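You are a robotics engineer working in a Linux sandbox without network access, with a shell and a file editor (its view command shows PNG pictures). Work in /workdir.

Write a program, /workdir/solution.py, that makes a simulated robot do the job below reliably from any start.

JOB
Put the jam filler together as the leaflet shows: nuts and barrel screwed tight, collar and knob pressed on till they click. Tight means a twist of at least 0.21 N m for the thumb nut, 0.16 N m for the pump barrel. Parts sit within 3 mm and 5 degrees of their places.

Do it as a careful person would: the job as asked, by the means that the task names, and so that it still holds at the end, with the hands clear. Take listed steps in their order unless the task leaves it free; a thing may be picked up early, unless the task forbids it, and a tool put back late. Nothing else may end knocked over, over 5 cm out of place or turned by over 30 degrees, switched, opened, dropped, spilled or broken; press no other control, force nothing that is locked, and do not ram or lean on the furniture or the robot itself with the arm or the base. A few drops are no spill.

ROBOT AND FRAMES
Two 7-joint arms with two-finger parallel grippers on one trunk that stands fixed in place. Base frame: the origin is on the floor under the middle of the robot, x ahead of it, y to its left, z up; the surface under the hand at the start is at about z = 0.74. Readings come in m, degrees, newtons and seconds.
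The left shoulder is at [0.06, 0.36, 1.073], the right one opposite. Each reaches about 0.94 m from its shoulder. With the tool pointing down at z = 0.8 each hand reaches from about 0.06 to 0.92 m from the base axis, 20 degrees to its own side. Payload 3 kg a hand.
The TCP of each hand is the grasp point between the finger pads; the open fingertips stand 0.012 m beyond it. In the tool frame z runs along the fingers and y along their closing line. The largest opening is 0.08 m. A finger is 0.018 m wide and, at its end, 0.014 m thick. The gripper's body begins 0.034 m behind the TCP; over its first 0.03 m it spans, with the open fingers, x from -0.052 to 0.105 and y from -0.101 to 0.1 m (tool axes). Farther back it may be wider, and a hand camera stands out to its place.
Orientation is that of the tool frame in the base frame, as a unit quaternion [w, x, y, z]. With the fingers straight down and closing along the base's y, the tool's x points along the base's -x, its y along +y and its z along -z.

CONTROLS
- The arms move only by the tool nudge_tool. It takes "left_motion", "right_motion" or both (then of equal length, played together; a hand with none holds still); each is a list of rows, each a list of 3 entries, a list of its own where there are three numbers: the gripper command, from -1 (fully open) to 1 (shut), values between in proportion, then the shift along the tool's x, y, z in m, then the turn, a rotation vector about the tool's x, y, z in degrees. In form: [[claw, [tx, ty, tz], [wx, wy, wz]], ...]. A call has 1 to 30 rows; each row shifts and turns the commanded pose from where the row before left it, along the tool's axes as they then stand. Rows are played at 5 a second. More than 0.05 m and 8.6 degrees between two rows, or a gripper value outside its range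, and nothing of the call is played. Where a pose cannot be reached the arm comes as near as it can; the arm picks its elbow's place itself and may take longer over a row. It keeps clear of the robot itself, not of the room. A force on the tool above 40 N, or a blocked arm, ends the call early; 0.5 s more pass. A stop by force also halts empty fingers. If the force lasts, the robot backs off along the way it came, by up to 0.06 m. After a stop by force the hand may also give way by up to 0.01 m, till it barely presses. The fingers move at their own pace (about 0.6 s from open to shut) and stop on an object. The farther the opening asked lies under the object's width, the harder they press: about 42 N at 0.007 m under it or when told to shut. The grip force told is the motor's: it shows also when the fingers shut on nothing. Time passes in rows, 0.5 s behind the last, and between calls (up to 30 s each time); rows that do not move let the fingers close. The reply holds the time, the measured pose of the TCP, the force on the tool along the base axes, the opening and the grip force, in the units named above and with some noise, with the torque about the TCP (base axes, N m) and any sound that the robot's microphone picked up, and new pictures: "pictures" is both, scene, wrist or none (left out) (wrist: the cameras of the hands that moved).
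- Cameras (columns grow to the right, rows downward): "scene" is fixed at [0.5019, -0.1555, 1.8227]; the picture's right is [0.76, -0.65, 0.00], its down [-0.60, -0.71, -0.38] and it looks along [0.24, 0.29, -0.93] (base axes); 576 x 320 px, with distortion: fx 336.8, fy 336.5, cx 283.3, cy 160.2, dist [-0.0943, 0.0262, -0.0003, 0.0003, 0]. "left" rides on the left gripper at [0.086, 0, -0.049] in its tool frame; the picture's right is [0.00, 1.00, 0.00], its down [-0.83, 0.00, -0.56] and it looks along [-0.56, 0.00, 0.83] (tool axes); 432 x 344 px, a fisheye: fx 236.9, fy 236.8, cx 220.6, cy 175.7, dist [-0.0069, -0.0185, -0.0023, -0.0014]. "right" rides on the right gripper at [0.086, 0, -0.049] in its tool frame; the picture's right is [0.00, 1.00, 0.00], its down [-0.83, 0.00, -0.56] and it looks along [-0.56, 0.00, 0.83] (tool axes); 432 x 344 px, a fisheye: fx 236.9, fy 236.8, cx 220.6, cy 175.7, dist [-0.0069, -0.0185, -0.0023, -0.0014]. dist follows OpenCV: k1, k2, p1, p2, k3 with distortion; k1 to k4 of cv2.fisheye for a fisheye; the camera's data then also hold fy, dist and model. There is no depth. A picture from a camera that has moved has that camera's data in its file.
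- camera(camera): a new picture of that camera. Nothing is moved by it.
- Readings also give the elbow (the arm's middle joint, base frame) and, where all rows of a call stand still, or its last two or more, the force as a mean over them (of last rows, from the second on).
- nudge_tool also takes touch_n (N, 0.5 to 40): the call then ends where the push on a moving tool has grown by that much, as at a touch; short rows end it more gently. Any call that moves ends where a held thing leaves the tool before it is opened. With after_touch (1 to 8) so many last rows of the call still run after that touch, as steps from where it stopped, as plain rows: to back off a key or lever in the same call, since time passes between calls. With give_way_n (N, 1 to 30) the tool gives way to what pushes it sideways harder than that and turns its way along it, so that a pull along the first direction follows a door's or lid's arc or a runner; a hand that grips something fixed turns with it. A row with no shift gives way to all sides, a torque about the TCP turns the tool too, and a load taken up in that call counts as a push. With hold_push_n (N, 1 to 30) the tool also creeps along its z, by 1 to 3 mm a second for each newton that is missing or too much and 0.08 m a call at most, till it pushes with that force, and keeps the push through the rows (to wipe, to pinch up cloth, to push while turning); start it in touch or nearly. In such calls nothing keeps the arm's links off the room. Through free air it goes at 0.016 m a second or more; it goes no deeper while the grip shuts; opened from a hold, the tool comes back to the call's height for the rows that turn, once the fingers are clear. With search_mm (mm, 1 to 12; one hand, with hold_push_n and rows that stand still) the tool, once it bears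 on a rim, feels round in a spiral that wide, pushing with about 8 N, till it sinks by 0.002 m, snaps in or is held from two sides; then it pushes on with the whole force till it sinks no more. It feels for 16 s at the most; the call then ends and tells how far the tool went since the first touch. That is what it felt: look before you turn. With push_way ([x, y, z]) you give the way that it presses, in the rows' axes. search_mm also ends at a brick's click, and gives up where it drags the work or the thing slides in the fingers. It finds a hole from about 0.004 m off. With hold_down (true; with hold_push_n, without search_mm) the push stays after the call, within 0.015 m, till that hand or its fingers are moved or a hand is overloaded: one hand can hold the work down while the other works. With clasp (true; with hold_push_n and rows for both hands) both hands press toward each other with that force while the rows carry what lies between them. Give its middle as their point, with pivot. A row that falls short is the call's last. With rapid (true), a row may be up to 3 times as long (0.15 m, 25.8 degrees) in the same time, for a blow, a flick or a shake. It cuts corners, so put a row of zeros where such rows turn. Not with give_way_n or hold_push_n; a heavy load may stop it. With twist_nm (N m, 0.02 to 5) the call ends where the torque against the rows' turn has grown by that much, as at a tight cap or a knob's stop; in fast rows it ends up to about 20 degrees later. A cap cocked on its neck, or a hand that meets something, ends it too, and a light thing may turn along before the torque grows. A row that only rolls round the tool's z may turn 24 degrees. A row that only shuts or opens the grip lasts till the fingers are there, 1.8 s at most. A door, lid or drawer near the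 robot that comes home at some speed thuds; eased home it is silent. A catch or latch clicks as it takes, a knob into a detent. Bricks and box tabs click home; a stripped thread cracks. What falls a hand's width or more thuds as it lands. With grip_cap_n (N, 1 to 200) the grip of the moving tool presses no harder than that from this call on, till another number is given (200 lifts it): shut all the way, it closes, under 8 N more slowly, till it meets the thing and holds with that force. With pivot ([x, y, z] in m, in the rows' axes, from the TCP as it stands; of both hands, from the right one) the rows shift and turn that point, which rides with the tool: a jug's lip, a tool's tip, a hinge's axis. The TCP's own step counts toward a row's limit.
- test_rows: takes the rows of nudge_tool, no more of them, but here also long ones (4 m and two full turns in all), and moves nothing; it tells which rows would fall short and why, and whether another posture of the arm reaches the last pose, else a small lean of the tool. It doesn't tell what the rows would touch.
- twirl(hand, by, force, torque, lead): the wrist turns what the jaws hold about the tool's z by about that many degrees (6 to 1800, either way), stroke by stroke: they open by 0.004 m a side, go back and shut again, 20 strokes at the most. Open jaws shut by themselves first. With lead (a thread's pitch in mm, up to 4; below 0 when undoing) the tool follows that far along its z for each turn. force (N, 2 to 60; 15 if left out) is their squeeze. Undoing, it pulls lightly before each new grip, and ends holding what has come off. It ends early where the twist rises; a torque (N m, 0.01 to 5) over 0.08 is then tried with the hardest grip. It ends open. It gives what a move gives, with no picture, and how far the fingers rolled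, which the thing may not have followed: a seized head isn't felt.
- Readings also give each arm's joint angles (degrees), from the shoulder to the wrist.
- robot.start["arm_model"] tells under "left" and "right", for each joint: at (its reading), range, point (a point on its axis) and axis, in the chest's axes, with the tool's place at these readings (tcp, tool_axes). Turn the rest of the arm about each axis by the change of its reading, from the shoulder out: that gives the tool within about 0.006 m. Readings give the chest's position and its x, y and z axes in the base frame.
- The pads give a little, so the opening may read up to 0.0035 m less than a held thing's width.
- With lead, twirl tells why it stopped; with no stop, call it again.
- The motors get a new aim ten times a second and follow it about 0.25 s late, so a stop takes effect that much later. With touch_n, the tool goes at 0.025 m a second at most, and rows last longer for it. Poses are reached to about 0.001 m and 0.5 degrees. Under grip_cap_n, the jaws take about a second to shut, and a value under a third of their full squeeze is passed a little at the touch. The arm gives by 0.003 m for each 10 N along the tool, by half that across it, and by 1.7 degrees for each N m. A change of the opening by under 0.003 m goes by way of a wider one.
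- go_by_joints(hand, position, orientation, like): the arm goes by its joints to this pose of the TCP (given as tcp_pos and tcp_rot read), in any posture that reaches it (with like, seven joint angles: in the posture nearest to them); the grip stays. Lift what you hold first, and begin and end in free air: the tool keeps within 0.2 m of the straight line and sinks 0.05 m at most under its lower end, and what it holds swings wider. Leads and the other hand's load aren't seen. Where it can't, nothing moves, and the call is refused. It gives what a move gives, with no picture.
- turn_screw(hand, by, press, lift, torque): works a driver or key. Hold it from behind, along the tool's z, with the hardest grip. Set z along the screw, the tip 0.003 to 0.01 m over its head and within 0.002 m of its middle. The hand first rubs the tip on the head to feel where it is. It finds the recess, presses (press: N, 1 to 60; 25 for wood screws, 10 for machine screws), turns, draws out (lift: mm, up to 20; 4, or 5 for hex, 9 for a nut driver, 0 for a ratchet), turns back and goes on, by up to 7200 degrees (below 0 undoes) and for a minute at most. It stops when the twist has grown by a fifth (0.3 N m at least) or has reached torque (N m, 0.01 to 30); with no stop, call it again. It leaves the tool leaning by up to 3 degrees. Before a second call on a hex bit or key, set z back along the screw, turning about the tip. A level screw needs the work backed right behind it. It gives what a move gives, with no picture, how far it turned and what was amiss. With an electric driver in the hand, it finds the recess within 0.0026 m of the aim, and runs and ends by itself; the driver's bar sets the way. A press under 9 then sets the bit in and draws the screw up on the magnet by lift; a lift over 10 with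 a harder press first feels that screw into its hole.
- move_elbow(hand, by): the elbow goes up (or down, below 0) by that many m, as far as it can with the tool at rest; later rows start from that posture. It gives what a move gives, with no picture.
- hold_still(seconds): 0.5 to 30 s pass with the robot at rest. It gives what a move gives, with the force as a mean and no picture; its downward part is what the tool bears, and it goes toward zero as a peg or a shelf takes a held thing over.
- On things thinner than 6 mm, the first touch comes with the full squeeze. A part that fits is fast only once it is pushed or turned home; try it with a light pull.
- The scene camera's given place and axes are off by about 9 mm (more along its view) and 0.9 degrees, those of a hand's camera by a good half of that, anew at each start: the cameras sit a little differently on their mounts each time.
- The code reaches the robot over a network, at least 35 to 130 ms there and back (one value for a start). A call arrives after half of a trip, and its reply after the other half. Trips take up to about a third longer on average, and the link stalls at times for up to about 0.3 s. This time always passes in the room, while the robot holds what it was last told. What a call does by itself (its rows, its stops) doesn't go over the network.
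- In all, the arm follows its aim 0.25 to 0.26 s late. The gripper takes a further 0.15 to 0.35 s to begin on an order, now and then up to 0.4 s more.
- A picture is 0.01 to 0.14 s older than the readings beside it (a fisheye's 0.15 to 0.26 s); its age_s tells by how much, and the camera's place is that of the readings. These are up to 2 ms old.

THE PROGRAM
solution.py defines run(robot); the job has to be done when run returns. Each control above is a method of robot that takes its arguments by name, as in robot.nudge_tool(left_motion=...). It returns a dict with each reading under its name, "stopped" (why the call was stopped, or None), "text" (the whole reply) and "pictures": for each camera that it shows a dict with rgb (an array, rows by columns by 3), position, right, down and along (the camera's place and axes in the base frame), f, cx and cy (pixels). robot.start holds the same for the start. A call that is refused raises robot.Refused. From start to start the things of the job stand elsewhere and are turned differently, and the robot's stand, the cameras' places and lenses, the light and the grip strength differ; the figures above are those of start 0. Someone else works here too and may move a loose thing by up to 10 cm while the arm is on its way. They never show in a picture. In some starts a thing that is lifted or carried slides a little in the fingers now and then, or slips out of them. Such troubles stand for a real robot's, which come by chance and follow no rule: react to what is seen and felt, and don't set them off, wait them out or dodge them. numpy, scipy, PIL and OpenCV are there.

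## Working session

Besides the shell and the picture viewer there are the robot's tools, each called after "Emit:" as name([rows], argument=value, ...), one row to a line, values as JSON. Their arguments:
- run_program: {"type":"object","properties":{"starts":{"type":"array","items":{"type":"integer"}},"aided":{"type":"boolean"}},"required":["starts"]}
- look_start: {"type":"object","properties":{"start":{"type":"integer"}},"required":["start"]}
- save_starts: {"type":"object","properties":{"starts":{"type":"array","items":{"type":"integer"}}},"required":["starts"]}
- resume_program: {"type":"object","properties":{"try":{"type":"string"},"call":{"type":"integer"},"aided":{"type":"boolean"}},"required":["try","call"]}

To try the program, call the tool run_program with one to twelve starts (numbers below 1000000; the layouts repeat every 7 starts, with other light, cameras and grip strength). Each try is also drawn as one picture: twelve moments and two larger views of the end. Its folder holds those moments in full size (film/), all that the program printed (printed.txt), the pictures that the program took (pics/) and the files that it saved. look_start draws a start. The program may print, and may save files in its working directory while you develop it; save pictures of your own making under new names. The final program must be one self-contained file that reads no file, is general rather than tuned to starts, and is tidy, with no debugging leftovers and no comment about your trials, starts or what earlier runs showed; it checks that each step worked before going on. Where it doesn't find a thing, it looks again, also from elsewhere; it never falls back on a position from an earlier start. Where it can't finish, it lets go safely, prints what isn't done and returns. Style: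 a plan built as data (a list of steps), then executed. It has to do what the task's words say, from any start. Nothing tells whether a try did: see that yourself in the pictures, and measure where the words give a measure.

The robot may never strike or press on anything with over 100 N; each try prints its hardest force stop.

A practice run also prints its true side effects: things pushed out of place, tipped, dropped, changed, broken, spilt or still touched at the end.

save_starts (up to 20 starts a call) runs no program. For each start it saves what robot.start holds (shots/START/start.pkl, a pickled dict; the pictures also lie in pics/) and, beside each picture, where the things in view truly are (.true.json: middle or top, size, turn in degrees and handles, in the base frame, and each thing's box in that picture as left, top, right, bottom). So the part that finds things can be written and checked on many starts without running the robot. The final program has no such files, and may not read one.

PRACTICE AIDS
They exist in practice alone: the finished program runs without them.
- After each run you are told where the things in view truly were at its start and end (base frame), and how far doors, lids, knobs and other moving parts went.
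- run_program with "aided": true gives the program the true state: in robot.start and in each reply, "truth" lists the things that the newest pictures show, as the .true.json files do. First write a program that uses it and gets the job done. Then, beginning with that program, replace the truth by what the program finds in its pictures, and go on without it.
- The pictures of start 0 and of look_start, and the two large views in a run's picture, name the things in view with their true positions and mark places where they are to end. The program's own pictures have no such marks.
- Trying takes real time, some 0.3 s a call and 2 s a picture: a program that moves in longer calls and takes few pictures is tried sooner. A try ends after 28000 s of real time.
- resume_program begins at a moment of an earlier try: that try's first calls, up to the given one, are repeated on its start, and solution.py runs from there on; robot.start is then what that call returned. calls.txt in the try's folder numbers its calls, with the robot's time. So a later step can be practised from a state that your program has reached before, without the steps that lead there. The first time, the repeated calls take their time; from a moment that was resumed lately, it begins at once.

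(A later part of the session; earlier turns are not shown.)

Emit:
run_program(starts=[62,63,64,65,66,67,68,69,70,71,72,73], aided=true)

```text
start 62: the program ran to its end; ended at 460 s after 234 calls; force stops 0; side effects: none; picture: runs/027_start62/film.png
truly, at the start (base frame, m): filler base middle [0.761, 0.171, 0.784], turned -66.0 degrees; pump block middle [0.861, 0.43, 0.756], turned -91.0 degrees; jam nozzle middle [0.841, -0.059, 0.762], turned -117.0 degrees; jam nozzle middle [0.809, -0.122, 0.762], turned -117.0 degrees; valve cage middle [0.772, 0.516, 0.758], turned -57.0 degrees; valve ball middle [0.762, -0.199, 0.759], turned -117.0 degrees; jam hopper middle [0.85, -0.237, 0.796], turned -117.0 degrees; hopper lid middle [0.664, 0.432, 0.757], turned -59.0 degrees; piston middle [0.935, -0.101, 0.802], turned -117.0 degrees; thumb nut middle [0.783, 0.364, 0.747], turned -122.0 degrees; thumb nut middle [0.781, 0.441, 0.747], turned -85.0 degrees; pump barrel middle [0.906, -0.159, 0.783], turned -117.0 degrees; barrel collar middle [0.609, 0.0, 0.748], turned -83.0 degrees; pump knob middle [0.622, -0.141, 0.755], turned -71.0 degrees; draining board middle [0.845, -0.157, 0.752], turned -117.0 degrees
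truly, at the end (base frame, m): filler base middle [0.671, 0.173, 0.784], turned -75.0 degrees; pump block middle [0.686, 0.178, 0.796], turned -76.0 degrees; jam nozzle middle [0.841, -0.059, 0.762], turned -117.0 degrees; jam nozzle middle [0.809, -0.122, 0.762], turned -117.0 degrees; valve cage middle [0.772, 0.516, 0.758], turned -57.0 degrees; valve ball middle [0.762, -0.199, 0.759], turned -117.0 degrees; jam hopper middle [0.85, -0.237, 0.796], turned -117.0 degrees; hopper lid middle [0.664, 0.432, 0.757], turned -59.0 degrees; piston middle [0.935, -0.101, 0.802], turned -117.0 degrees; thumb nut middle [0.751, 0.34, 0.747], turned -125.0 degrees; thumb nut middle [0.702, 0.54, 0.747], turned -79.0 degrees; pump barrel middle [0.906, -0.159, 0.783], turned -117.0 degrees; barrel collar middle [0.609, 0.0, 0.748], turned -83.0 degrees; pump knob middle [0.622, -0.141, 0.755], turned -71.0 degrees
block onto the studs: the block has slipped out of the fingers
draw the piston within reach: the board is out of reach
the jam filler is put together
step 9 time 460.4 pics 50 real 905

start 63: the program ran to its end; ended at 486 s after 259 calls; force stops 0; side effects: none; picture: runs/027_start63/film.png
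truly, at the start (base frame, m): filler base middle [0.794, 0.173, 0.784], turned -75.0 degrees; pump block middle [0.916, 0.46, 0.756], turned -106.0 degrees; jam nozzle middle [0.758, -0.077, 0.762], turned -89.0 degrees; jam nozzle middle [0.759, -0.147, 0.762], turned -89.0 degrees; valve cage middle [0.774, 0.525, 0.758], turned -105.0 degrees; valve ball middle [0.754, -0.237, 0.759], turned -89.0 degrees; jam hopper middle [0.849, -0.23, 0.796], turned -89.0 degrees; hopper lid middle [0.679, 0.439, 0.757], turned -79.0 degrees; piston middle [0.861, -0.07, 0.802], turned -89.0 degrees; thumb nut middle [0.647, 0.26, 0.747], turned -58.0 degrees; thumb nut middle [0.741, 0.343, 0.747], turned -86.0 degrees; pump barrel middle [0.862, -0.135, 0.783], turned -89.0 degrees; barrel collar middle [0.611, 0.09, 0.748], turned -74.0 degrees; pump knob middle [0.658, -0.091, 0.755], turned -86.0 degrees
truly, at the end (base frame, m): filler base middle [0.682, 0.168, 0.784], turned -65.0 degrees; pump block middle [0.696, 0.173, 0.796], turned -66.0 degrees; jam nozzle middle [0.758, -0.077, 0.762], turned -89.0 degrees; jam nozzle middle [0.759, -0.147, 0.762], turned -89.0 degrees; valve cage middle [0.774, 0.525, 0.758], turned -105.0 degrees; valve ball middle [0.754, -0.237, 0.759], turned -89.0 degrees; jam hopper middle [0.849, -0.23, 0.796], turned -89.0 degrees; hopper lid middle [0.635, 0.55, 0.757], turned -68.0 degrees; piston middle [0.861, -0.07, 0.802], turned -89.0 degrees; thumb nut middle [0.611, 0.34, 0.747], turned -44.0 degrees; thumb nut middle [0.741, 0.343, 0.747], turned -86.0 degrees; pump barrel middle [0.862, -0.135, 0.783], turned -89.0 degrees; barrel collar middle [0.6, -0.03, 0.748], turned -86.0 degrees; pump knob middle [0.658, -0.091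, 0.755], turned -86.0 degrees
block onto the studs: the block has slipped out of the fingers
draw the piston within reach: the board is out of reach
the jam filler is put together
step 9 time 486.1 pics 57 real 1017

start 64: the program ran to its end; ended at 261 s after 134 calls; force stops 0; side effects: none; picture: runs/027_start64/film.png
truly, at the start (base frame, m): filler base middle [0.757, 0.166, 0.784], turned -62.0 degrees; pump block middle [0.87, 0.479, 0.756], turned -108.0 degrees; jam nozzle middle [0.747, -0.043, 0.762], turned -87.0 degrees; jam nozzle middle [0.75, -0.113, 0.762], turned -87.0 degrees; valve cage middle [0.775, 0.49, 0.758], turned -79.0 degrees; valve ball middle [0.747, -0.203, 0.759], turned -87.0 degrees; jam hopper middle [0.842, -0.194, 0.796], turned -87.0 degrees; hopper lid middle [0.672, 0.452, 0.757], turned -77.0 degrees; piston middle [0.85, -0.033, 0.802], turned -87.0 degrees; thumb nut middle [0.7, 0.338, 0.747], turned -94.0 degrees; thumb nut middle [0.877, 0.343, 0.747], turned -88.0 degrees; pump barrel middle [0.853, -0.098, 0.783], turned -87.0 degrees; barrel collar middle [0.586, 0.006, 0.748], turned -89.0 degrees; pump knob middle [0.64, -0.087, 0.755], turned -95.0 degrees; draining board middle [0.799, -0.126, 0.752], turned -87.0 degrees
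truly, at the end (base frame, m): filler base middle [0.677, 0.174, 0.784], turned -72.0 degrees; pump block middle [0.87, 0.479, 0.756], turned -108.0 degrees; jam nozzle middle [0.747, -0.043, 0.762], turned -87.0 degrees; jam nozzle middle [0.75, -0.113, 0.762], turned -87.0 degrees; valve cage middle [0.775, 0.49, 0.758], turned -79.0 degrees; valve ball middle [0.747, -0.203, 0.759], turned -87.0 degrees; jam hopper middle [0.842, -0.194, 0.796], turned -87.0 degrees; hopper lid middle [0.672, 0.452, 0.757], turned -77.0 degrees; piston middle [0.85, -0.033, 0.802], turned -87.0 degrees; thumb nut middle [0.789, 0.375, 0.747], turned -129.0 degrees; thumb nut middle [0.877, 0.343, 0.747], turned -88.0 degrees; pump barrel middle [0.853, -0.098, 0.783], turned -87.0 degrees; barrel collar middle [0.586, 0.006, 0.748], turned -89.0 degrees; pump knob middle [0.64, -0.087, 0.755], turned -95.0 degrees
draw the base within reach: the right nut has slipped out of the fingers
block onto the studs: no hand can take the right nut to its place
block onto the studs: no hand can take the right nut to its place
block onto the studs: no hand can take the right nut to its place
block onto the studs: no hand can take the right nut to its place
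stop
step 3 time 261.1 pics 30 real 439

start 65: the program ran to its end; ended at 409 s after 208 calls; force stops 0; side effects: none; picture: runs/027_start65/film.png
truly, at the start (base frame, m): filler base middle [0.812, 0.155, 0.784], turned -109.0 degrees; pump block middle [0.844, 0.427, 0.756], turned -86.0 degrees; jam nozzle middle [0.778, -0.04, 0.762], turned -91.0 degrees; jam nozzle middle [0.776, -0.11, 0.762], turned -91.0 degrees; valve cage middle [0.765, 0.549, 0.758], turned -114.0 degrees; valve ball middle [0.767, -0.199, 0.759], turned -91.0 degrees; jam hopper middle [0.862, -0.196, 0.796], turned -91.0 degrees; hopper lid middle [0.662, 0.45, 0.757], turned -80.0 degrees; piston middle [0.881, -0.037, 0.802], turned -91.0 degrees; thumb nut middle [0.658, 0.296, 0.747], turned -105.0 degrees; thumb nut middle [0.761, 0.354, 0.747], turned -88.0 degrees; pump barrel middle [0.879, -0.102, 0.783], turned -91.0 degrees; barrel collar middle [0.604, 0.034, 0.748], turned -82.0 degrees; pump knob middle [0.671, -0.103, 0.755], turned -75.0 degrees; draining board middle [0.824, -0.126, 0.752], turned -91.0 degrees
truly, at the end (base frame, m): filler base middle [0.676, 0.166, 0.784], turned -66.0 degrees; pump block middle [0.69, 0.173, 0.796], turned -66.0 degrees; jam nozzle middle [0.778, -0.04, 0.762], turned -91.0 degrees; jam nozzle middle [0.776, -0.11, 0.762], turned -91.0 degrees; valve cage middle [0.765, 0.549, 0.758], turned -114.0 degrees; valve ball middle [0.767, -0.199, 0.759], turned -91.0 degrees; jam hopper middle [0.862, -0.196, 0.796], turned -91.0 degrees; hopper lid middle [0.662, 0.45, 0.757], turned -80.0 degrees; piston middle [0.881, -0.037, 0.802], turned -91.0 degrees; thumb nut middle [0.608, 0.34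, 0.747], turned -103.0 degrees; thumb nut middle [0.761, 0.354, 0.747], turned -88.0 degrees; pump barrel middle [0.879, -0.102, 0.783], turned -91.0 degrees; barrel collar middle [0.604, 0.034, 0.748], turned -82.0 degrees; pump knob middle [0.671, -0.103, 0.755], turned -75.0 degrees
block onto the studs: the block has slipped out of the fingers
draw the piston within reach: the board is out of reach
the jam filler is put together
step 9 time 408.9 pics 46 real 847

start 66: the program ran to its end; ended at 431 s after 210 calls; force stops 0; side effects: none; picture: runs/027_start66/film.png
truly, at the start (base frame, m): filler base middle [0.787, 0.187, 0.784], turned -109.0 degrees; pump block middle [0.915, 0.453, 0.756], turned -98.0 degrees; jam nozzle middle [0.758, -0.008, 0.762], turned -91.0 degrees; jam nozzle middle [0.757, -0.078, 0.762], turned -91.0 degrees; valve cage middle [0.799, 0.534, 0.758], turned -86.0 degrees; valve ball middle [0.748, -0.168, 0.759], turned -91.0 degrees; jam hopper middle [0.843, -0.164, 0.796], turned -91.0 degrees; hopper lid middle [0.665, 0.46, 0.757], turned -116.0 degrees; piston middle [0.861, -0.005, 0.802], turned -91.0 degrees; thumb nut middle [0.823, 0.393, 0.747], turned -109.0 degrees; thumb nut middle [0.827, 0.455, 0.747], turned -76.0 degrees; pump barrel middle [0.86, -0.07, 0.783], turned -91.0 degrees; barrel collar middle [0.588, -0.003, 0.748], turned -99.0 degrees; pump knob middle [0.619, -0.108, 0.755], turned -101.0 degrees; draining board middle [0.804, -0.094, 0.752], turned -91.0 degrees
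truly, at the end (base frame, m): filler base middle [0.684, 0.182, 0.784], turned -66.0 degrees; pump block middle [0.698, 0.188, 0.796], turned -66.0 degrees; jam nozzle middle [0.758, -0.008, 0.762], turned -91.0 degrees; jam nozzle middle [0.757, -0.078, 0.762], turned -91.0 degrees; valve cage middle [0.799, 0.534, 0.758], turned -86.0 degrees; valve ball middle [0.748, -0.168, 0.759], turned -91.0 degrees; jam hopper middle [0.843, -0.164, 0.796], turned -91.0 degrees; hopper lid middle [0.665, 0.46, 0.757], turned -116.0 degrees; piston middle [0.861, -0.005, 0.802], turned -91.0 degrees; thumb nut middle [0.778, 0.289, 0.747], turned -121.0 degrees; thumb nut middle [0.739, 0.36, 0.747], turned -52.0 degrees; pump barrel middle [0.86, -0.07, 0.783], turned -91.0 degrees; barrel collar middle [0.588, -0.003, 0.748], turned -99.0 degrees; pump knob middle [0.619, -0.108, 0.755], turned -101.0 degrees
block onto the studs: the block has slipped out of the fingers
draw the piston within reach: the board is out of reach
the jam filler is put together
step 9 time 431.4 pics 47 real 890

start 67: the program ran to its end; ended at 403 s after 200 calls; force stops 0; side effects: none; picture: runs/027_start67/film.png
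truly, at the start (base frame, m): filler base middle [0.77, 0.162, 0.784], turned -68.0 degrees; pump block middle [0.844, 0.432, 0.756], turned -96.0 degrees; jam nozzle middle [0.78, -0.081, 0.762], turned -87.0 degrees; jam nozzle middle [0.783, -0.151, 0.762], turned -87.0 degrees; valve cage middle [0.766, 0.481, 0.758], turned -81.0 degrees; valve ball middle [0.78, -0.241, 0.759], turned -87.0 degrees; jam hopper middle [0.875, -0.232, 0.796], turned -87.0 degrees; hopper lid middle [0.672, 0.455, 0.757], turned -98.0 degrees; piston middle [0.882, -0.071, 0.802], turned -87.0 degrees; thumb nut middle [0.752, 0.335, 0.747], turned -84.0 degrees; thumb nut middle [0.642, 0.338, 0.747], turned -87.0 degrees; pump barrel middle [0.885, -0.136, 0.783], turned -87.0 degrees; barrel collar middle [0.658, -0.038, 0.748], turned -110.0 degrees; pump knob middle [0.648, -0.114, 0.755], turned -119.0 degrees; draining board middle [0.832, -0.164, 0.752], turned -87.0 degrees
truly, at the end (base frame, m): filler base middle [0.675, 0.174, 0.784], turned -74.0 degrees; pump block middle [0.69, 0.177, 0.796], turned -75.0 degrees; jam nozzle middle [0.78, -0.081, 0.762], turned -87.0 degrees; jam nozzle middle [0.783, -0.151, 0.762], turned -87.0 degrees; valve cage middle [0.766, 0.481, 0.758], turned -81.0 degrees; valve ball middle [0.78, -0.241, 0.759], turned -87.0 degrees; jam hopper middle [0.875, -0.232, 0.796], turned -87.0 degrees; hopper lid middle [0.672, 0.455, 0.757], turned -98.0 degrees; piston middle [0.882, -0.071, 0.802], turned -87.0 degrees; thumb nut middle [0.752, 0.335, 0.747], turned -84.0 degrees; thumb nut middle [0.642, 0.338, 0.747], turned -87.0 degrees; pump barrel middle [0.885, -0.136, 0.783], turned -87.0 degrees; barrel collar middle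 [0.658, -0.038, 0.748], turned -110.0 degrees; pump knob middle [0.648, -0.114, 0.755], turned -119.0 degrees
block onto the studs: the block has slipped out of the fingers
block onto the studs: the left hand did not arrive (stopped in row 3 (left hand): the held thing left the tool; the commanded pose is now the measured one)
draw the piston within reach: the board is out of reach
the jam filler is put together
step 9 time 403.2 pics 43 real 755

start 68: the program ran to its end; ended at 867 s after 357 calls; force stops 0; side effects: none; picture: runs/027_start68/film.png
truly, at the start (base frame, m): filler base middle [0.832, 0.165, 0.784], turned -93.0 degrees; pump block middle [0.916, 0.458, 0.756], turned -89.0 degrees; jam nozzle middle [0.824, -0.04, 0.762], turned -112.0 degrees; jam nozzle middle [0.798, -0.104, 0.762], turned -112.0 degrees; valve cage middle [0.647, 0.508, 0.758], turned -123.0 degrees; valve ball middle [0.757, -0.185, 0.759], turned -112.0 degrees; jam hopper middle [0.847, -0.216, 0.796], turned -112.0 degrees; hopper lid middle [0.663, 0.402, 0.757], turned -98.0 degrees; piston middle [0.921, -0.074, 0.802], turned -112.0 degrees; thumb nut middle [0.691, 0.272, 0.747], turned -70.0 degrees; thumb nut middle [0.804, 0.485, 0.747], turned -97.0 degrees; pump barrel middle [0.897, -0.134, 0.783], turned -112.0 degrees; barrel collar middle [0.648, 0.027, 0.748], turned -77.0 degrees; pump knob middle [0.625, -0.101, 0.755], turned -114.0 degrees; draining board middle [0.836, -0.136, 0.752], turned -112.0 degrees
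truly, at the end (base frame, m): filler base middle [0.684, 0.169, 0.784], turned -67.0 degrees; pump block middle [0.699, 0.177, 0.796], turned -67.0 degrees; jam nozzle middle [0.824, -0.04, 0.762], turned -112.0 degrees; jam nozzle middle [0.798, -0.104, 0.762], turned -112.0 degrees; valve cage middle [0.647, 0.508, 0.758], turned -123.0 degrees; valve ball middle [0.757, -0.185, 0.759], turned -112.0 degrees; jam hopper middle [0.847, -0.216, 0.796], turned -112.0 degrees; hopper lid middle [0.663, 0.402, 0.757], turned -98.0 degrees; piston middle [0.921, -0.074, 0.802], turned -112.0 degrees; thumb nut middle [0.739, 0.104, 0.819], turned -122.0 degrees; thumb nut middle [0.734, 0.51, 0.747], turned -64.0 degrees; pump barrel middle [0.897, -0.134, 0.783], turned -112.0 degrees; barrel collar middle [0.682, -0.031, 0.748], turned -73.0 degrees; pump knob middle [0.625, -0.101, 0.755], turned -114.0 degrees
draw the base within reach: the right nut has slipped out of the fingers
block onto the studs: the block has slipped out of the fingers
draw the piston within reach: the board is out of reach
the jam filler is put together
step 9 time 866.6 pics 78 real 1568

start 69: the program ran to its end; ended at 456 s after 229 calls; force stops 0; side effects: none; picture: runs/027_start69/film.png
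truly, at the start (base frame, m): filler base middle [0.761, 0.171, 0.784], turned -66.0 degrees; pump block middle [0.861, 0.43, 0.756], turned -91.0 degrees; jam nozzle middle [0.841, -0.059, 0.762], turned -117.0 degrees; jam nozzle middle [0.809, -0.122, 0.762], turned -117.0 degrees; valve cage middle [0.772, 0.516, 0.758], turned -57.0 degrees; valve ball middle [0.762, -0.199, 0.759], turned -117.0 degrees; jam hopper middle [0.85, -0.237, 0.796], turned -117.0 degrees; hopper lid middle [0.664, 0.432, 0.757], turned -59.0 degrees; piston middle [0.935, -0.101, 0.802], turned -117.0 degrees; thumb nut middle [0.783, 0.364, 0.747], turned -122.0 degrees; thumb nut middle [0.781, 0.441, 0.747], turned -85.0 degrees; pump barrel middle [0.906, -0.159, 0.783], turned -117.0 degrees; barrel collar middle [0.609, 0.0, 0.748], turned -83.0 degrees; pump knob middle [0.622, -0.141, 0.755], turned -71.0 degrees
truly, at the end (base frame, m): filler base middle [0.674, 0.175, 0.784], turned -74.0 degrees; pump block middle [0.689, 0.179, 0.796], turned -74.0 degrees; jam nozzle middle [0.841, -0.059, 0.762], turned -117.0 degrees; jam nozzle middle [0.809, -0.122, 0.762], turned -117.0 degrees; valve cage middle [0.772, 0.516, 0.758], turned -57.0 degrees; valve ball middle [0.762, -0.199, 0.759], turned -117.0 degrees; jam hopper middle [0.85, -0.237, 0.796], turned -117.0 degrees; hopper lid middle [0.664, 0.432, 0.757], turned -59.0 degrees; piston middle [0.935, -0.101, 0.802], turned -117.0 degrees; thumb nut middle [0.75, 0.341, 0.747], turned -121.0 degrees; thumb nut middle [0.702, 0.54, 0.747], turned -79.0 degrees; pump barrel middle [0.906, -0.159, 0.783], turned -117.0 degrees; barrel collar middle [0.609, 0.0, 0.748], turned -83.0 degrees; pump knob middle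 [0.622, -0.141, 0.755], turned -71.0 degrees
block onto the studs: the block has slipped out of the fingers
draw the piston within reach: the board is out of reach
the jam filler is put together
step 9 time 455.6 pics 50 real 915

start 70: the program ran to its end; ended at 362 s after 214 calls; force stops 0; side effects: none; picture: runs/027_start70/film.png
truly, at the start (base frame, m): filler base middle [0.794, 0.173, 0.784], turned -75.0 degrees; pump block middle [0.916, 0.46, 0.756], turned -106.0 degrees; jam nozzle middle [0.758, -0.077, 0.762], turned -89.0 degrees; jam nozzle middle [0.759, -0.147, 0.762], turned -89.0 degrees; valve cage middle [0.774, 0.525, 0.758], turned -105.0 degrees; valve ball middle [0.754, -0.237, 0.759], turned -89.0 degrees; jam hopper middle [0.849, -0.23, 0.796], turned -89.0 degrees; hopper lid middle [0.679, 0.439, 0.757], turned -79.0 degrees; piston middle [0.861, -0.07, 0.802], turned -89.0 degrees; thumb nut middle [0.647, 0.26, 0.747], turned -58.0 degrees; thumb nut middle [0.741, 0.343, 0.747], turned -86.0 degrees; pump barrel middle [0.862, -0.135, 0.783], turned -89.0 degrees; barrel collar middle [0.611, 0.09, 0.748], turned -74.0 degrees; pump knob middle [0.658, -0.091, 0.755], turned -86.0 degrees; draining board middle [0.808, -0.161, 0.752], turned -89.0 degrees
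truly, at the end (base frame, m): filler base middle [0.685, 0.168, 0.784], turned -66.0 degrees; pump block middle [0.699, 0.176, 0.796], turned -66.0 degrees; jam nozzle middle [0.758, -0.077, 0.762], turned -89.0 degrees; jam nozzle middle [0.759, -0.147, 0.762], turned -89.0 degrees; valve cage middle [0.774, 0.525, 0.758], turned -105.0 degrees; valve ball middle [0.754, -0.237, 0.759], turned -89.0 degrees; jam hopper middle [0.849, -0.23, 0.796], turned -89.0 degrees; hopper lid middle [0.627, 0.549, 0.757], turned -74.0 degrees; piston middle [0.861, -0.07, 0.802], turned -89.0 degrees; thumb nut middle [0.613, 0.34, 0.747], turned -43.0 degrees; thumb nut middle [0.741, 0.343, 0.747], turned -86.0 degrees; pump barrel middle [0.862, -0.135, 0.783], turned -89.0 degrees; barrel collar middle [0.602, -0.03, 0.748], turned -83.0 degrees; pump knob middle [0.658, -0.091, 0.755], turned -86.0 degrees
block onto the studs: the block has slipped out of the fingers
draw the piston within reach: the board is out of reach
the jam filler is put together
step 9 time 361.7 pics 46 real 598

start 71: the program ran to its end; ended at 330 s after 197 calls; force stops 1, the hardest at 45 N; side effects: none; picture: runs/027_start71/film.png
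truly, at the start (base frame, m): filler base middle [0.757, 0.166, 0.784], turned -62.0 degrees; pump block middle [0.87, 0.479, 0.756], turned -108.0 degrees; jam nozzle middle [0.747, -0.043, 0.762], turned -87.0 degrees; jam nozzle middle [0.75, -0.113, 0.762], turned -87.0 degrees; valve cage middle [0.775, 0.49, 0.758], turned -79.0 degrees; valve ball middle [0.747, -0.203, 0.759], turned -87.0 degrees; jam hopper middle [0.842, -0.194, 0.796], turned -87.0 degrees; hopper lid middle [0.672, 0.452, 0.757], turned -77.0 degrees; piston middle [0.85, -0.033, 0.802], turned -87.0 degrees; thumb nut middle [0.7, 0.338, 0.747], turned -94.0 degrees; thumb nut middle [0.877, 0.343, 0.747], turned -88.0 degrees; pump barrel middle [0.853, -0.098, 0.783], turned -87.0 degrees; barrel collar middle [0.586, 0.006, 0.748], turned -89.0 degrees; pump knob middle [0.64, -0.087, 0.755], turned -95.0 degrees; draining board middle [0.799, -0.126, 0.752], turned -87.0 degrees
truly, at the end (base frame, m): filler base middle [0.684, 0.172, 0.784], turned -68.0 degrees; pump block middle [0.699, 0.179, 0.796], turned -68.0 degrees; jam nozzle middle [0.747, -0.043, 0.762], turned -87.0 degrees; jam nozzle middle [0.75, -0.113, 0.762], turned -87.0 degrees; valve cage middle [0.778, 0.59, 0.758], turned -80.0 degrees; valve ball middle [0.747, -0.203, 0.759], turned -87.0 degrees; jam hopper middle [0.842, -0.194, 0.796], turned -87.0 degrees; hopper lid middle [0.672, 0.452, 0.757], turned -77.0 degrees; piston middle [0.85, -0.033, 0.802], turned -87.0 degrees; thumb nut middle [0.726, 0.361, 0.747], turned -112.0 degrees; thumb nut middle [0.877, 0.343, 0.747], turned -88.0 degrees; pump barrel middle [0.853, -0.098, 0.783], turned -87.0 degrees; barrel collar middle [0.586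, 0.006, 0.748], turned -89.0 degrees; pump knob middle [0.64, -0.087, 0.755], turned -95.0 degrees
block onto the studs: the left hand did not arrive (stopped in row 2 (left hand): the force on the tool passed its limit at 45 N (the readings are from after the stop); the commanded pose is now the measured one)
draw the piston within reach: the board is out of reach
the jam filler is put together
step 9 time 330.0 pics 39 real 547

start 72: the program ran to its end; ended at 544 s after 244 calls; force stops 0; side effects: none; picture: runs/027_start72/film.png
truly, at the start (base frame, m): filler base middle [0.812, 0.155, 0.784], turned -109.0 degrees; pump block middle [0.844, 0.427, 0.756], turned -86.0 degrees; jam nozzle middle [0.778, -0.04, 0.762], turned -91.0 degrees; jam nozzle middle [0.776, -0.11, 0.762], turned -91.0 degrees; valve cage middle [0.765, 0.549, 0.758], turned -114.0 degrees; valve ball middle [0.767, -0.199, 0.759], turned -91.0 degrees; jam hopper middle [0.862, -0.196, 0.796], turned -91.0 degrees; hopper lid middle [0.662, 0.45, 0.757], turned -80.0 degrees; piston middle [0.881, -0.037, 0.802], turned -91.0 degrees; thumb nut middle [0.658, 0.296, 0.747], turned -105.0 degrees; thumb nut middle [0.761, 0.354, 0.747], turned -88.0 degrees; pump barrel middle [0.879, -0.102, 0.783], turned -91.0 degrees; barrel collar middle [0.604, 0.034, 0.748], turned -82.0 degrees; pump knob middle [0.671, -0.103, 0.755], turned -75.0 degrees; draining board middle [0.824, -0.126, 0.752], turned -91.0 degrees
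truly, at the end (base frame, m): filler base middle [0.677, 0.168, 0.784], turned -66.0 degrees; pump block middle [0.692, 0.176, 0.796], turned -66.0 degrees; jam nozzle middle [0.778, -0.04, 0.762], turned -91.0 degrees; jam nozzle middle [0.776, -0.11, 0.762], turned -91.0 degrees; valve cage middle [0.765, 0.549, 0.758], turned -114.0 degrees; valve ball middle [0.767, -0.199, 0.759], turned -91.0 degrees; jam hopper middle [0.862, -0.196, 0.796], turned -91.0 degrees; hopper lid middle [0.662, 0.45, 0.757], turned -80.0 degrees; piston middle [0.881, -0.037, 0.802], turned -91.0 degrees; thumb nut middle [0.609, 0.338, 0.747], turned -105.0 degrees; thumb nut middle [0.761, 0.354, 0.747], turned -88.0 degrees; pump barrel middle [0.879, -0.102, 0.783], turned -91.0 degrees; barrel collar middle [0.604, 0.034, 0.748], turned -82.0 degrees; pump knob middle [0.671, -0.103, 0.755], turned -75.0 degrees
block onto the studs: the block has slipped out of the fingers
draw the piston within reach: the board is out of reach
the jam filler is put together
step 9 time 544.2 pics 55 real 1159

start 73: the program ran to its end; ended at 669 s after 288 calls; force stops 0; side effects: none; picture: runs/027_start73/film.png
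truly, at the start (base frame, m): filler base middle [0.787, 0.187, 0.784], turned -109.0 degrees; pump block middle [0.915, 0.453, 0.756], turned -98.0 degrees; jam nozzle middle [0.758, -0.008, 0.762], turned -91.0 degrees; jam nozzle middle [0.757, -0.078, 0.762], turned -91.0 degrees; valve cage middle [0.799, 0.534, 0.758], turned -86.0 degrees; valve ball middle [0.748, -0.168, 0.759], turned -91.0 degrees; jam hopper middle [0.843, -0.164, 0.796], turned -91.0 degrees; hopper lid middle [0.665, 0.46, 0.757], turned -116.0 degrees; piston middle [0.861, -0.005, 0.802], turned -91.0 degrees; thumb nut middle [0.823, 0.393, 0.747], turned -109.0 degrees; thumb nut middle [0.827, 0.455, 0.747], turned -76.0 degrees; pump barrel middle [0.86, -0.07, 0.783], turned -91.0 degrees; barrel collar middle [0.588, -0.003, 0.748], turned -99.0 degrees; pump knob middle [0.619, -0.108, 0.755], turned -101.0 degrees; draining board middle [0.804, -0.094, 0.752], turned -91.0 degrees
truly, at the end (base frame, m): filler base middle [0.687, 0.185, 0.784], turned -67.0 degrees; pump block middle [0.702, 0.192, 0.796], turned -67.0 degrees; jam nozzle middle [0.758, -0.008, 0.762], turned -91.0 degrees; jam nozzle middle [0.757, -0.078, 0.762], turned -91.0 degrees; valve cage middle [0.751, 0.64, 0.758], turned -81.0 degrees; valve ball middle [0.748, -0.168, 0.759], turned -91.0 degrees; jam hopper middle [0.843, -0.164, 0.796], turned -91.0 degrees; hopper lid middle [0.665, 0.46, 0.757], turned -116.0 degrees; piston middle [0.861, -0.005, 0.802], turned -91.0 degrees; thumb nut middle [0.821, 0.28, 0.747], turned -106.0 degrees; thumb nut middle [0.721, 0.561, 0.747], turned -39.0 degrees; pump barrel middle [0.86, -0.07, 0.783], turned -91.0 degrees; barrel collar middle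 [0.588, -0.003, 0.748], turned -99.0 degrees; pump knob middle [0.619, -0.108, 0.755], turned -101.0 degrees
block onto the studs: the block is not where it was
block onto the studs: the block has slipped out of the fingers
draw the piston within reach: the board is out of reach
the jam filler is put together
step 9 time 669.2 pics 67 real 1298
```

```bash
cd /workdir; G='LOCATED|SETBACK|INJECT|DROPPED|stopover|shove|turn over|aside|choose' W=170 ./lg 027 64 '=====.2' | head -20; echo; V=1 W=230 ./lg 027 71 INJECT | head -12; echo; for s in 63 66; do V=1 W=200 ./lg 027 $s '=====.9' | head -12; done; G='LOCATED|SETBACK|INJECT|DROPPED|stopover|shove|turn over|aside|choose' W=170 ./lg 027 68 '=====.2' | head -20
```

```text
 95.7 aside right nut [0.7012 0.3384 0.74 ] [0.728 0.36 0.74 ]
 95.7 choose right nut left 0 45.263 -19 0
 122.2 SETBACK the right nut has slipped out of the fingers
 124.5 DROPPED right nut [0.7287 0.3597 0.7696]
 184.9 LOCATED right nut q 0.95 pic 18 [788.4 375.1 754.9] yaw 90.7 lean [-0. 0.] d err [-0.6 0.1 0.6] tyaw -129.0 ttilt 180
 184.9 choose base left 0 45.297 -69 10
 219.3 choose base left 0 47.812 -73 0
 241.6 aside right nut [0.7884 0.3751 0.7549] [0.778 0.32 0.74 ]
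 241.6 SETBACK no hand can take the right nut to its place
 248.0 aside right nut [0.7884 0.3751 0.7549] [0.778 0.32 0.74 ]
 248.0 SETBACK no hand can take the right nut to its place
 254.6 aside right nut [0.7884 0.3751 0.7549] [0.778 0.32 0.74 ]
 254.6 SETBACK no hand can take the right nut to its place
 261.1 aside right nut [0.7884 0.3751 0.7549] [0.778 0.32 0.74 ]
 261.1 SETBACK no hand can take the right nut to its place

 267.5 INJECT block row 0 of 3
 269.2 #154 l 3 [707.7 181.4 872.4] y-68.2 t0.2 F 0.5 -0.1 -0.2 M 0.03 -0.05 0.0 w 55.9 0.0 J 3 36 14 98 -11 47 -46
 270.0 #155 l 1 [707.6 181.3 872.5] y-68.2 t0.2 F 0.3 0.0 0.5 M 0.01 0.0 0.0 w 55.9 0.0 J 3 36 14 98 -11 47 -46
 271.8 #156 l 1 [707.5 181.2 872.7] y-68.4 t0.1 F 0.3 0.7 0.0 M -0.01 0.04 0.02 w 47.6 26.6 J 3 36 14 98 -11 47 -46
 272.9 held block q 0.49 pic 35 [706.5 182.3 850.8] yaw -68.5 lean [ 0.1 -0.1] d [-0.8 0.7 0.3] err [ 0.1 -2. 21.6] tyaw -68.0 ttilt 0
 275.5 #159 l 1 [708.6 180.6 870.5] y-68.4 t0.3 F -1.3 1.0 11.9 M 0.05 0.12 -0.05 w 47.7 25.7 J 3 36 14 98 -11 47 -46
 276.3 #160 l 1 [709. 180.5 869.2] y-68.4 t0.4 F -3.2 1.2 21.0 M -0.01 0.09 -0.01 w 47.7 26.0 J 3 36 14 98 -11 46 -46
 277.6 #161 l 2 [710.4 180.8 867.1] y-68.4 t0.3 F -0.2 -0.1 3.2 M 0.19 0.13 0.06 w 47.6 26.3 J 3 37 14 98 -11 46 -46 stops so far: 1, the hardest at 45 N stopped in row 2 (left hand): the force on the tool passed its limit at 45 N
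 277.6 SETBACK the left hand did not arrive (stopped in row 2 (left hand): the force on the tool passed its limit at 45 N (the readings are from after the stop)
 277.6 ===== 3 block onto the studs
 278.7 MARK 3 call 162
 282.7 #165 l 5 [706.9 179.2 899.4] y-68.5 t0.3 F -0.6 0.5 -4.3 M -0.02 -0.03 -0.01 w 47.6 26.1 J 3 34 15 98 -10 50 -47 stops so far: 1, the hardest at 45 N

 457.2 ===== 9 draw the piston within reach
 459.2 MARK 9 call 239
 461.5 #240 r go_by_joints {position: [0.39, -0.46, 1.04], orientation: [-0.0, 0.0, 1.0, 0.0], like: [59, -82, -59, 150, -59, 97, 34]} [ 390.8 -461.3 1042. ] y-0.1 t0.5 F 0.5 0.2 0.6 M 0.0 0.01 0.01 w
 461.5 SETBACK the board is out of reach
 461.5 ===== 9 draw the piston within reach
 462.9 MARK 9 call 241
 465.1 #243 l 1 [705.1 177.2 841.2] y-65.6 t0.6 F 1.2 -0.8 0.3 M -0.03 -0.01 0.03 w 71.6 0.0 J 12 38 4 98 -4 44 -47
 466.5 #244 l 4 [704. 177.2 880.6] y-65.5 t0.6 F -0.7 0.3 0.1 M -0.03 -0.02 0.02 w 71.6 0.1 J 12 34 4 99 -4 48 -47
 469.8 #247 l 1 [704. 177.2 880.4] y-65.5 t0.6 F 0.1 -0.9 -1.2 M -0.03 0.03 0.01 w 80.1 0.0 J 12 34 4 99 -4 48 -47
 471.2 #248 l 4 [704.7 176.8 921.3] y-65.6 t0.6 F -0.2 0.0 -0.6 M -0.01 -0.05 0.01 w 80.1 0.0 J 12 31 5 98 -4 52 -47
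 474.0 #251 l 1 [704.6 176.9 920.9] y-65.6 t0.6 F -0.8 -1.2 -0.3 M 0.04 0.01 0.0 w 80.1 0.1 J 12 31 5 98 -4 52 -47
 475.3 #252 l 4 [705. 177. 960.] y-65.6 t0.6 F 0.4 -0.6 -0.2 M 0.0 0.03 0.01 w 80.1 0.1 J 12 28 5 96 -3 56 -48
 398.8 ===== 9 draw the piston within reach
 401.1 MARK 9 call 190
 404.4 #191 r go_by_joints {position: [0.39, -0.46, 1.04], orientation: [0.0, -0.0, 1.0, 0.0], like: [59, -82, -59, 150, -59, 97, 34]} [ 391. -461.4 1041.8] y0.0 t0.0 F -0.4 -0.1 0.8 M 0.03 0.0 -0.03 
 404.4 SETBACK the board is out of reach
 404.4 ===== 9 draw the piston within reach
 406.0 MARK 9 call 192
 408.3 #194 l 1 [707.1 190.7 842.3] y-66.4 t0.2 F -0.3 0.7 0.3 M 0.01 -0.02 0.01 w 72.1 0.0 J 14 38 1 99 -1 43 -51
 409.7 #195 l 4 [706.7 190.6 882. ] y-66.4 t0.2 F -0.6 -0.2 -0.8 M 0.02 0.01 -0.02 w 72.1 0.2 J 14 34 1 99 -1 47 -51
 413.7 #198 l 1 [706.8 190.5 882.2] y-66.4 t0.2 F -0.3 0.2 0.0 M 0.0 -0.01 -0.01 w 80.0 0.0 J 14 34 1 99 -1 47 -51
 415.2 #199 l 4 [707.7 190.6 922.6] y-66.4 t0.2 F -0.5 0.6 0.1 M -0.01 -0.01 0.0 w 80.0 0.0 J 13 30 1 98 -1 52 -51
 418.2 #202 l 1 [707.6 190.7 922.7] y-66.4 t0.2 F -0.4 -0.6 0.3 M 0.03 -0.03 -0.02 w 80.0 0.0 J 13 30 1 98 -1 52 -51
 419.6 #203 l 4 [707.3 190.6 961.7] y-66.4 t0.2 F 0.3 -0.8 0.9 M 0.01 0.0 -0.01 w 80.0 0.1 J 13 27 2 97 -1 56 -51
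 98.9 aside collar [0.6469 0.0284 0.74 ] [ 0.682 -0.03 0.74 ]
 98.9 choose collar left 0 49.928 -3 0
 133.6 aside right nut [0.6907 0.2731 0.74 ] [0.752 0.34 0.74 ]
 133.6 choose right nut left 0 45.875 7 0
 152.2 SETBACK the right nut has slipped out of the fingers
 154.5 DROPPED right nut [0.7516 0.3409 0.7675]
 214.7 LOCATED right nut q 0.98 pic 22 [749.5 342.2 739.9] yaw -33.4 d err [-0.5 0.2 0.2] tyaw -59.0 ttilt 0
 214.7 choose base left 1 44.068 -65 20
 251.5 choose base left 0 48.751 -44 0
 273.2 choose base left 0 48.375 -54 0
 294.7 aside left nut [0.8038 0.4846 0.74 ] [0.732 0.51 0.74 ]
 294.7 choose left nut left 0 45.497 1 0
 322.0 choose block left 0 35.884 -3 20
 351.2 choose block left 0 42.285 -96 0
 369.8 INJECT block row 5 of 10
 376.2 SETBACK the block has slipped out of the fingers
 378.4 DROPPED block [0.6989 0.1733 0.8962]
 457.4 LOCATED block q 0.95 pic 51 [789.4 209.8 740.2] yaw -60.0 lean [-0. -0.] d err [-0.4 0.3 0.1] tyaw -60.0 ttilt 0
 457.4 shove block left [0.0483 0.0129 0. ] 0
 560.3 LOCATED block q 0.94 pic 58 [836.6 221.8 740. ] yaw -64.3 lean [-0. 0.] d err [-0.5 -0.1 -0.2] tyaw -64.0 ttilt 0
```

```bash
cd /workdir; grep -h go_by runs/027_start*/log.txt | sed 's/position.*like/like/' | cut -c1-260; for s in 62 63 65 66 67 69 70 72 73; do echo "== $s"; G='LOCATED|SETBACK|INJECT|stopover|shove|turn over|relay|roll' W=150 ./lg 027 $s '=====.3' | grep -v board| head -8; done
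```

```text
 461.5 #240 r go_by_joints {'like': [59, -82, -59, 150, -59, 97, 34]} [ 390.8 -461.3 1042. ] y-0.1 t0.5 F 0.5 0.2 0.6 M 0.0 0.01 0.01 w 48.0 0.1 J 59 -81 -60 150 -59 96 33
 486.1 #259 r go_by_joints {'like': [18.6, -8.8, 5.5, 122.7, 0.9, 66.1, 23.6]} [ 390.3 -461.  1042.5] y-0.1 t0.3 F 0.0 -0.3 -0.1 M -0.01 0.01 -0.03 w 48.0 0.0 J 9 -38 -26 156 -17 61 -2
 404.4 #191 r go_by_joints {'like': [59, -82, -59, 150, -59, 97, 34]} [ 391.  -461.4 1041.8] y0.0 t0.0 F -0.4 -0.1 0.8 M 0.03 0.0 -0.03 w 80.1 0.1 J 59 -81 -60 150 -59 96 33
 431.4 #210 r go_by_joints {'like': [11.6, -0.2, 5.4, 129.1, 0.0, 51.0, 17.0]} [ 390.8 -461.5 1041.9] y0.1 t0.4 F 0.3 -0.2 0.2 M 0.01 -0.01 0.01 w 80.1 0.1 J -8 -35 -9 156 -6 59 -12
 429.5 #210 r go_by_joints {'like': [59, -82, -59, 150, -59, 97, 34]} [ 392.2 -461.4 1043. ] y0.1 t0.5 F -0.1 0.7 -0.4 M 0.0 -0.01 0.01 w 80.2 0.1 J 59 -81 -60 150 -59 96 33
 455.6 #229 r go_by_joints {'like': [20.8, -10.6, 5.8, 128.9, 1.2, 61.6, 25.9]} [ 392.1 -461.5 1042.8] y0.1 t0.7 F 0.5 0.0 -0.8 M -0.01 0.01 0.0 w 80.2 0.0 J 6 -37 -22 156 -15 60 -5
 517.8 #225 r go_by_joints {'like': [59, -82, -59, 150, -59, 97, 34]} [ 388.6 -457.1 1041.8] y0.0 t0.3 F 0.8 -0.4 -1.2 M 0.03 -0.01 0.0 w 80.1 0.1 J 58 -80 -59 151 -58 96 34
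 544.2 #244 r go_by_joints {'like': [17.7, -2.9, 5.6, 121.4, 0.3, 61.5, 23.2]} [ 388.8 -457.2 1041.8] y0.0 t0.4 F 0.2 0.0 0.4 M -0.01 0.0 -0.02 w 80.1 0.0 J -2 -37 -15 157 -10 59 -8
== 62
 257.0 INJECT block row 9 of 16
 267.1 SETBACK the block has slipped out of the fingers
 349.5 LOCATED block q 0.95 pic 38 [816.3 324.5 740.4] yaw -85.3 lean [ 0. -0.] d err [-0.7 0.8 0.2] tyaw -85.0 ttilt 0
== 63
 284.1 INJECT block row 11 of 16
 294.1 SETBACK the block has slipped out of the fingers
 373.9 LOCATED block q 0.94 pic 45 [811.4 309.8 740.1] yaw -82.1 lean [-0. -0.] d err [-0.5 -0.5 -0.1] tyaw -82.0 ttilt 0
== 65
 228.2 INJECT block row 0 of 10
 234.5 SETBACK the block has slipped out of the fingers
 315.9 LOCATED block q 0.95 pic 34 [789.8 216.3 740. ] yaw -66.8 d err [-0.4 -0.2 -0.2] tyaw -67.0 ttilt 0
== 66
 242.3 INJECT block row 0 of 9
 248.4 SETBACK the block has slipped out of the fingers
 331.2 LOCATED block q 0.96 pic 35 [802.6 232.7 749.3] yaw -63.0 lean [5.1 2.6] d err [0.3 0.2 0.1] tyaw -63.0 ttilt 6
== 67
 212.5 INJECT block row 3 of 10
 218.7 SETBACK the block has slipped out of the fingers
 302.4 LOCATED block q 0.94 pic 30 [793.4 207.2 739.9] yaw -79.4 lean [-0. 0.] d err [-0.4 0.5 -0.2] tyaw -79.0 ttilt 0
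 353.6 SETBACK the left hand did not arrive (stopped in row 3 (left hand): the held thing left the tool
== 69
 256.6 INJECT block row 7 of 10
 262.6 SETBACK the block has slipped out of the fingers
 345.4 LOCATED block q 0.93 pic 38 [764.4 214.1 742.7] yaw -69.2 lean [-2.1 5.9] d err [-0.4 -0.5 0.4] tyaw -69.0 ttilt 6
== 70
 307.9 INJECT block row 0 of 3
 312.9 SETBACK the block has slipped out of the fingers
== 72
 219.6 INJECT block row 5 of 15
 229.4 SETBACK the block has slipped out of the fingers
 443.6 LOCATED block q 0.93 pic 43 [831.4 402.3 739.9] yaw -85.9 d err [ 0.4 -0.3 -0.3] tyaw -86.0 ttilt 0
== 73
 194.6 SETBACK the block is not where it was
 259.0 LOCATED block q 0.94 pic 26 [901.3 543.7 739.8] yaw -97.2 lean [-0. -0.] d err [-0.6 -0.2 -0.4] tyaw -97.0 ttilt 0
 348.1 INJECT block row 7 of 20
 358.9 SETBACK the block has slipped out of the fingers
 574.6 LOCATED block q 0.93 pic 55 [817.6 460.2 739.9] yaw -92.0 lean [-0. 0.] d err [-0.4 -0.5 -0.3] tyaw -92.0 ttilt 0
```

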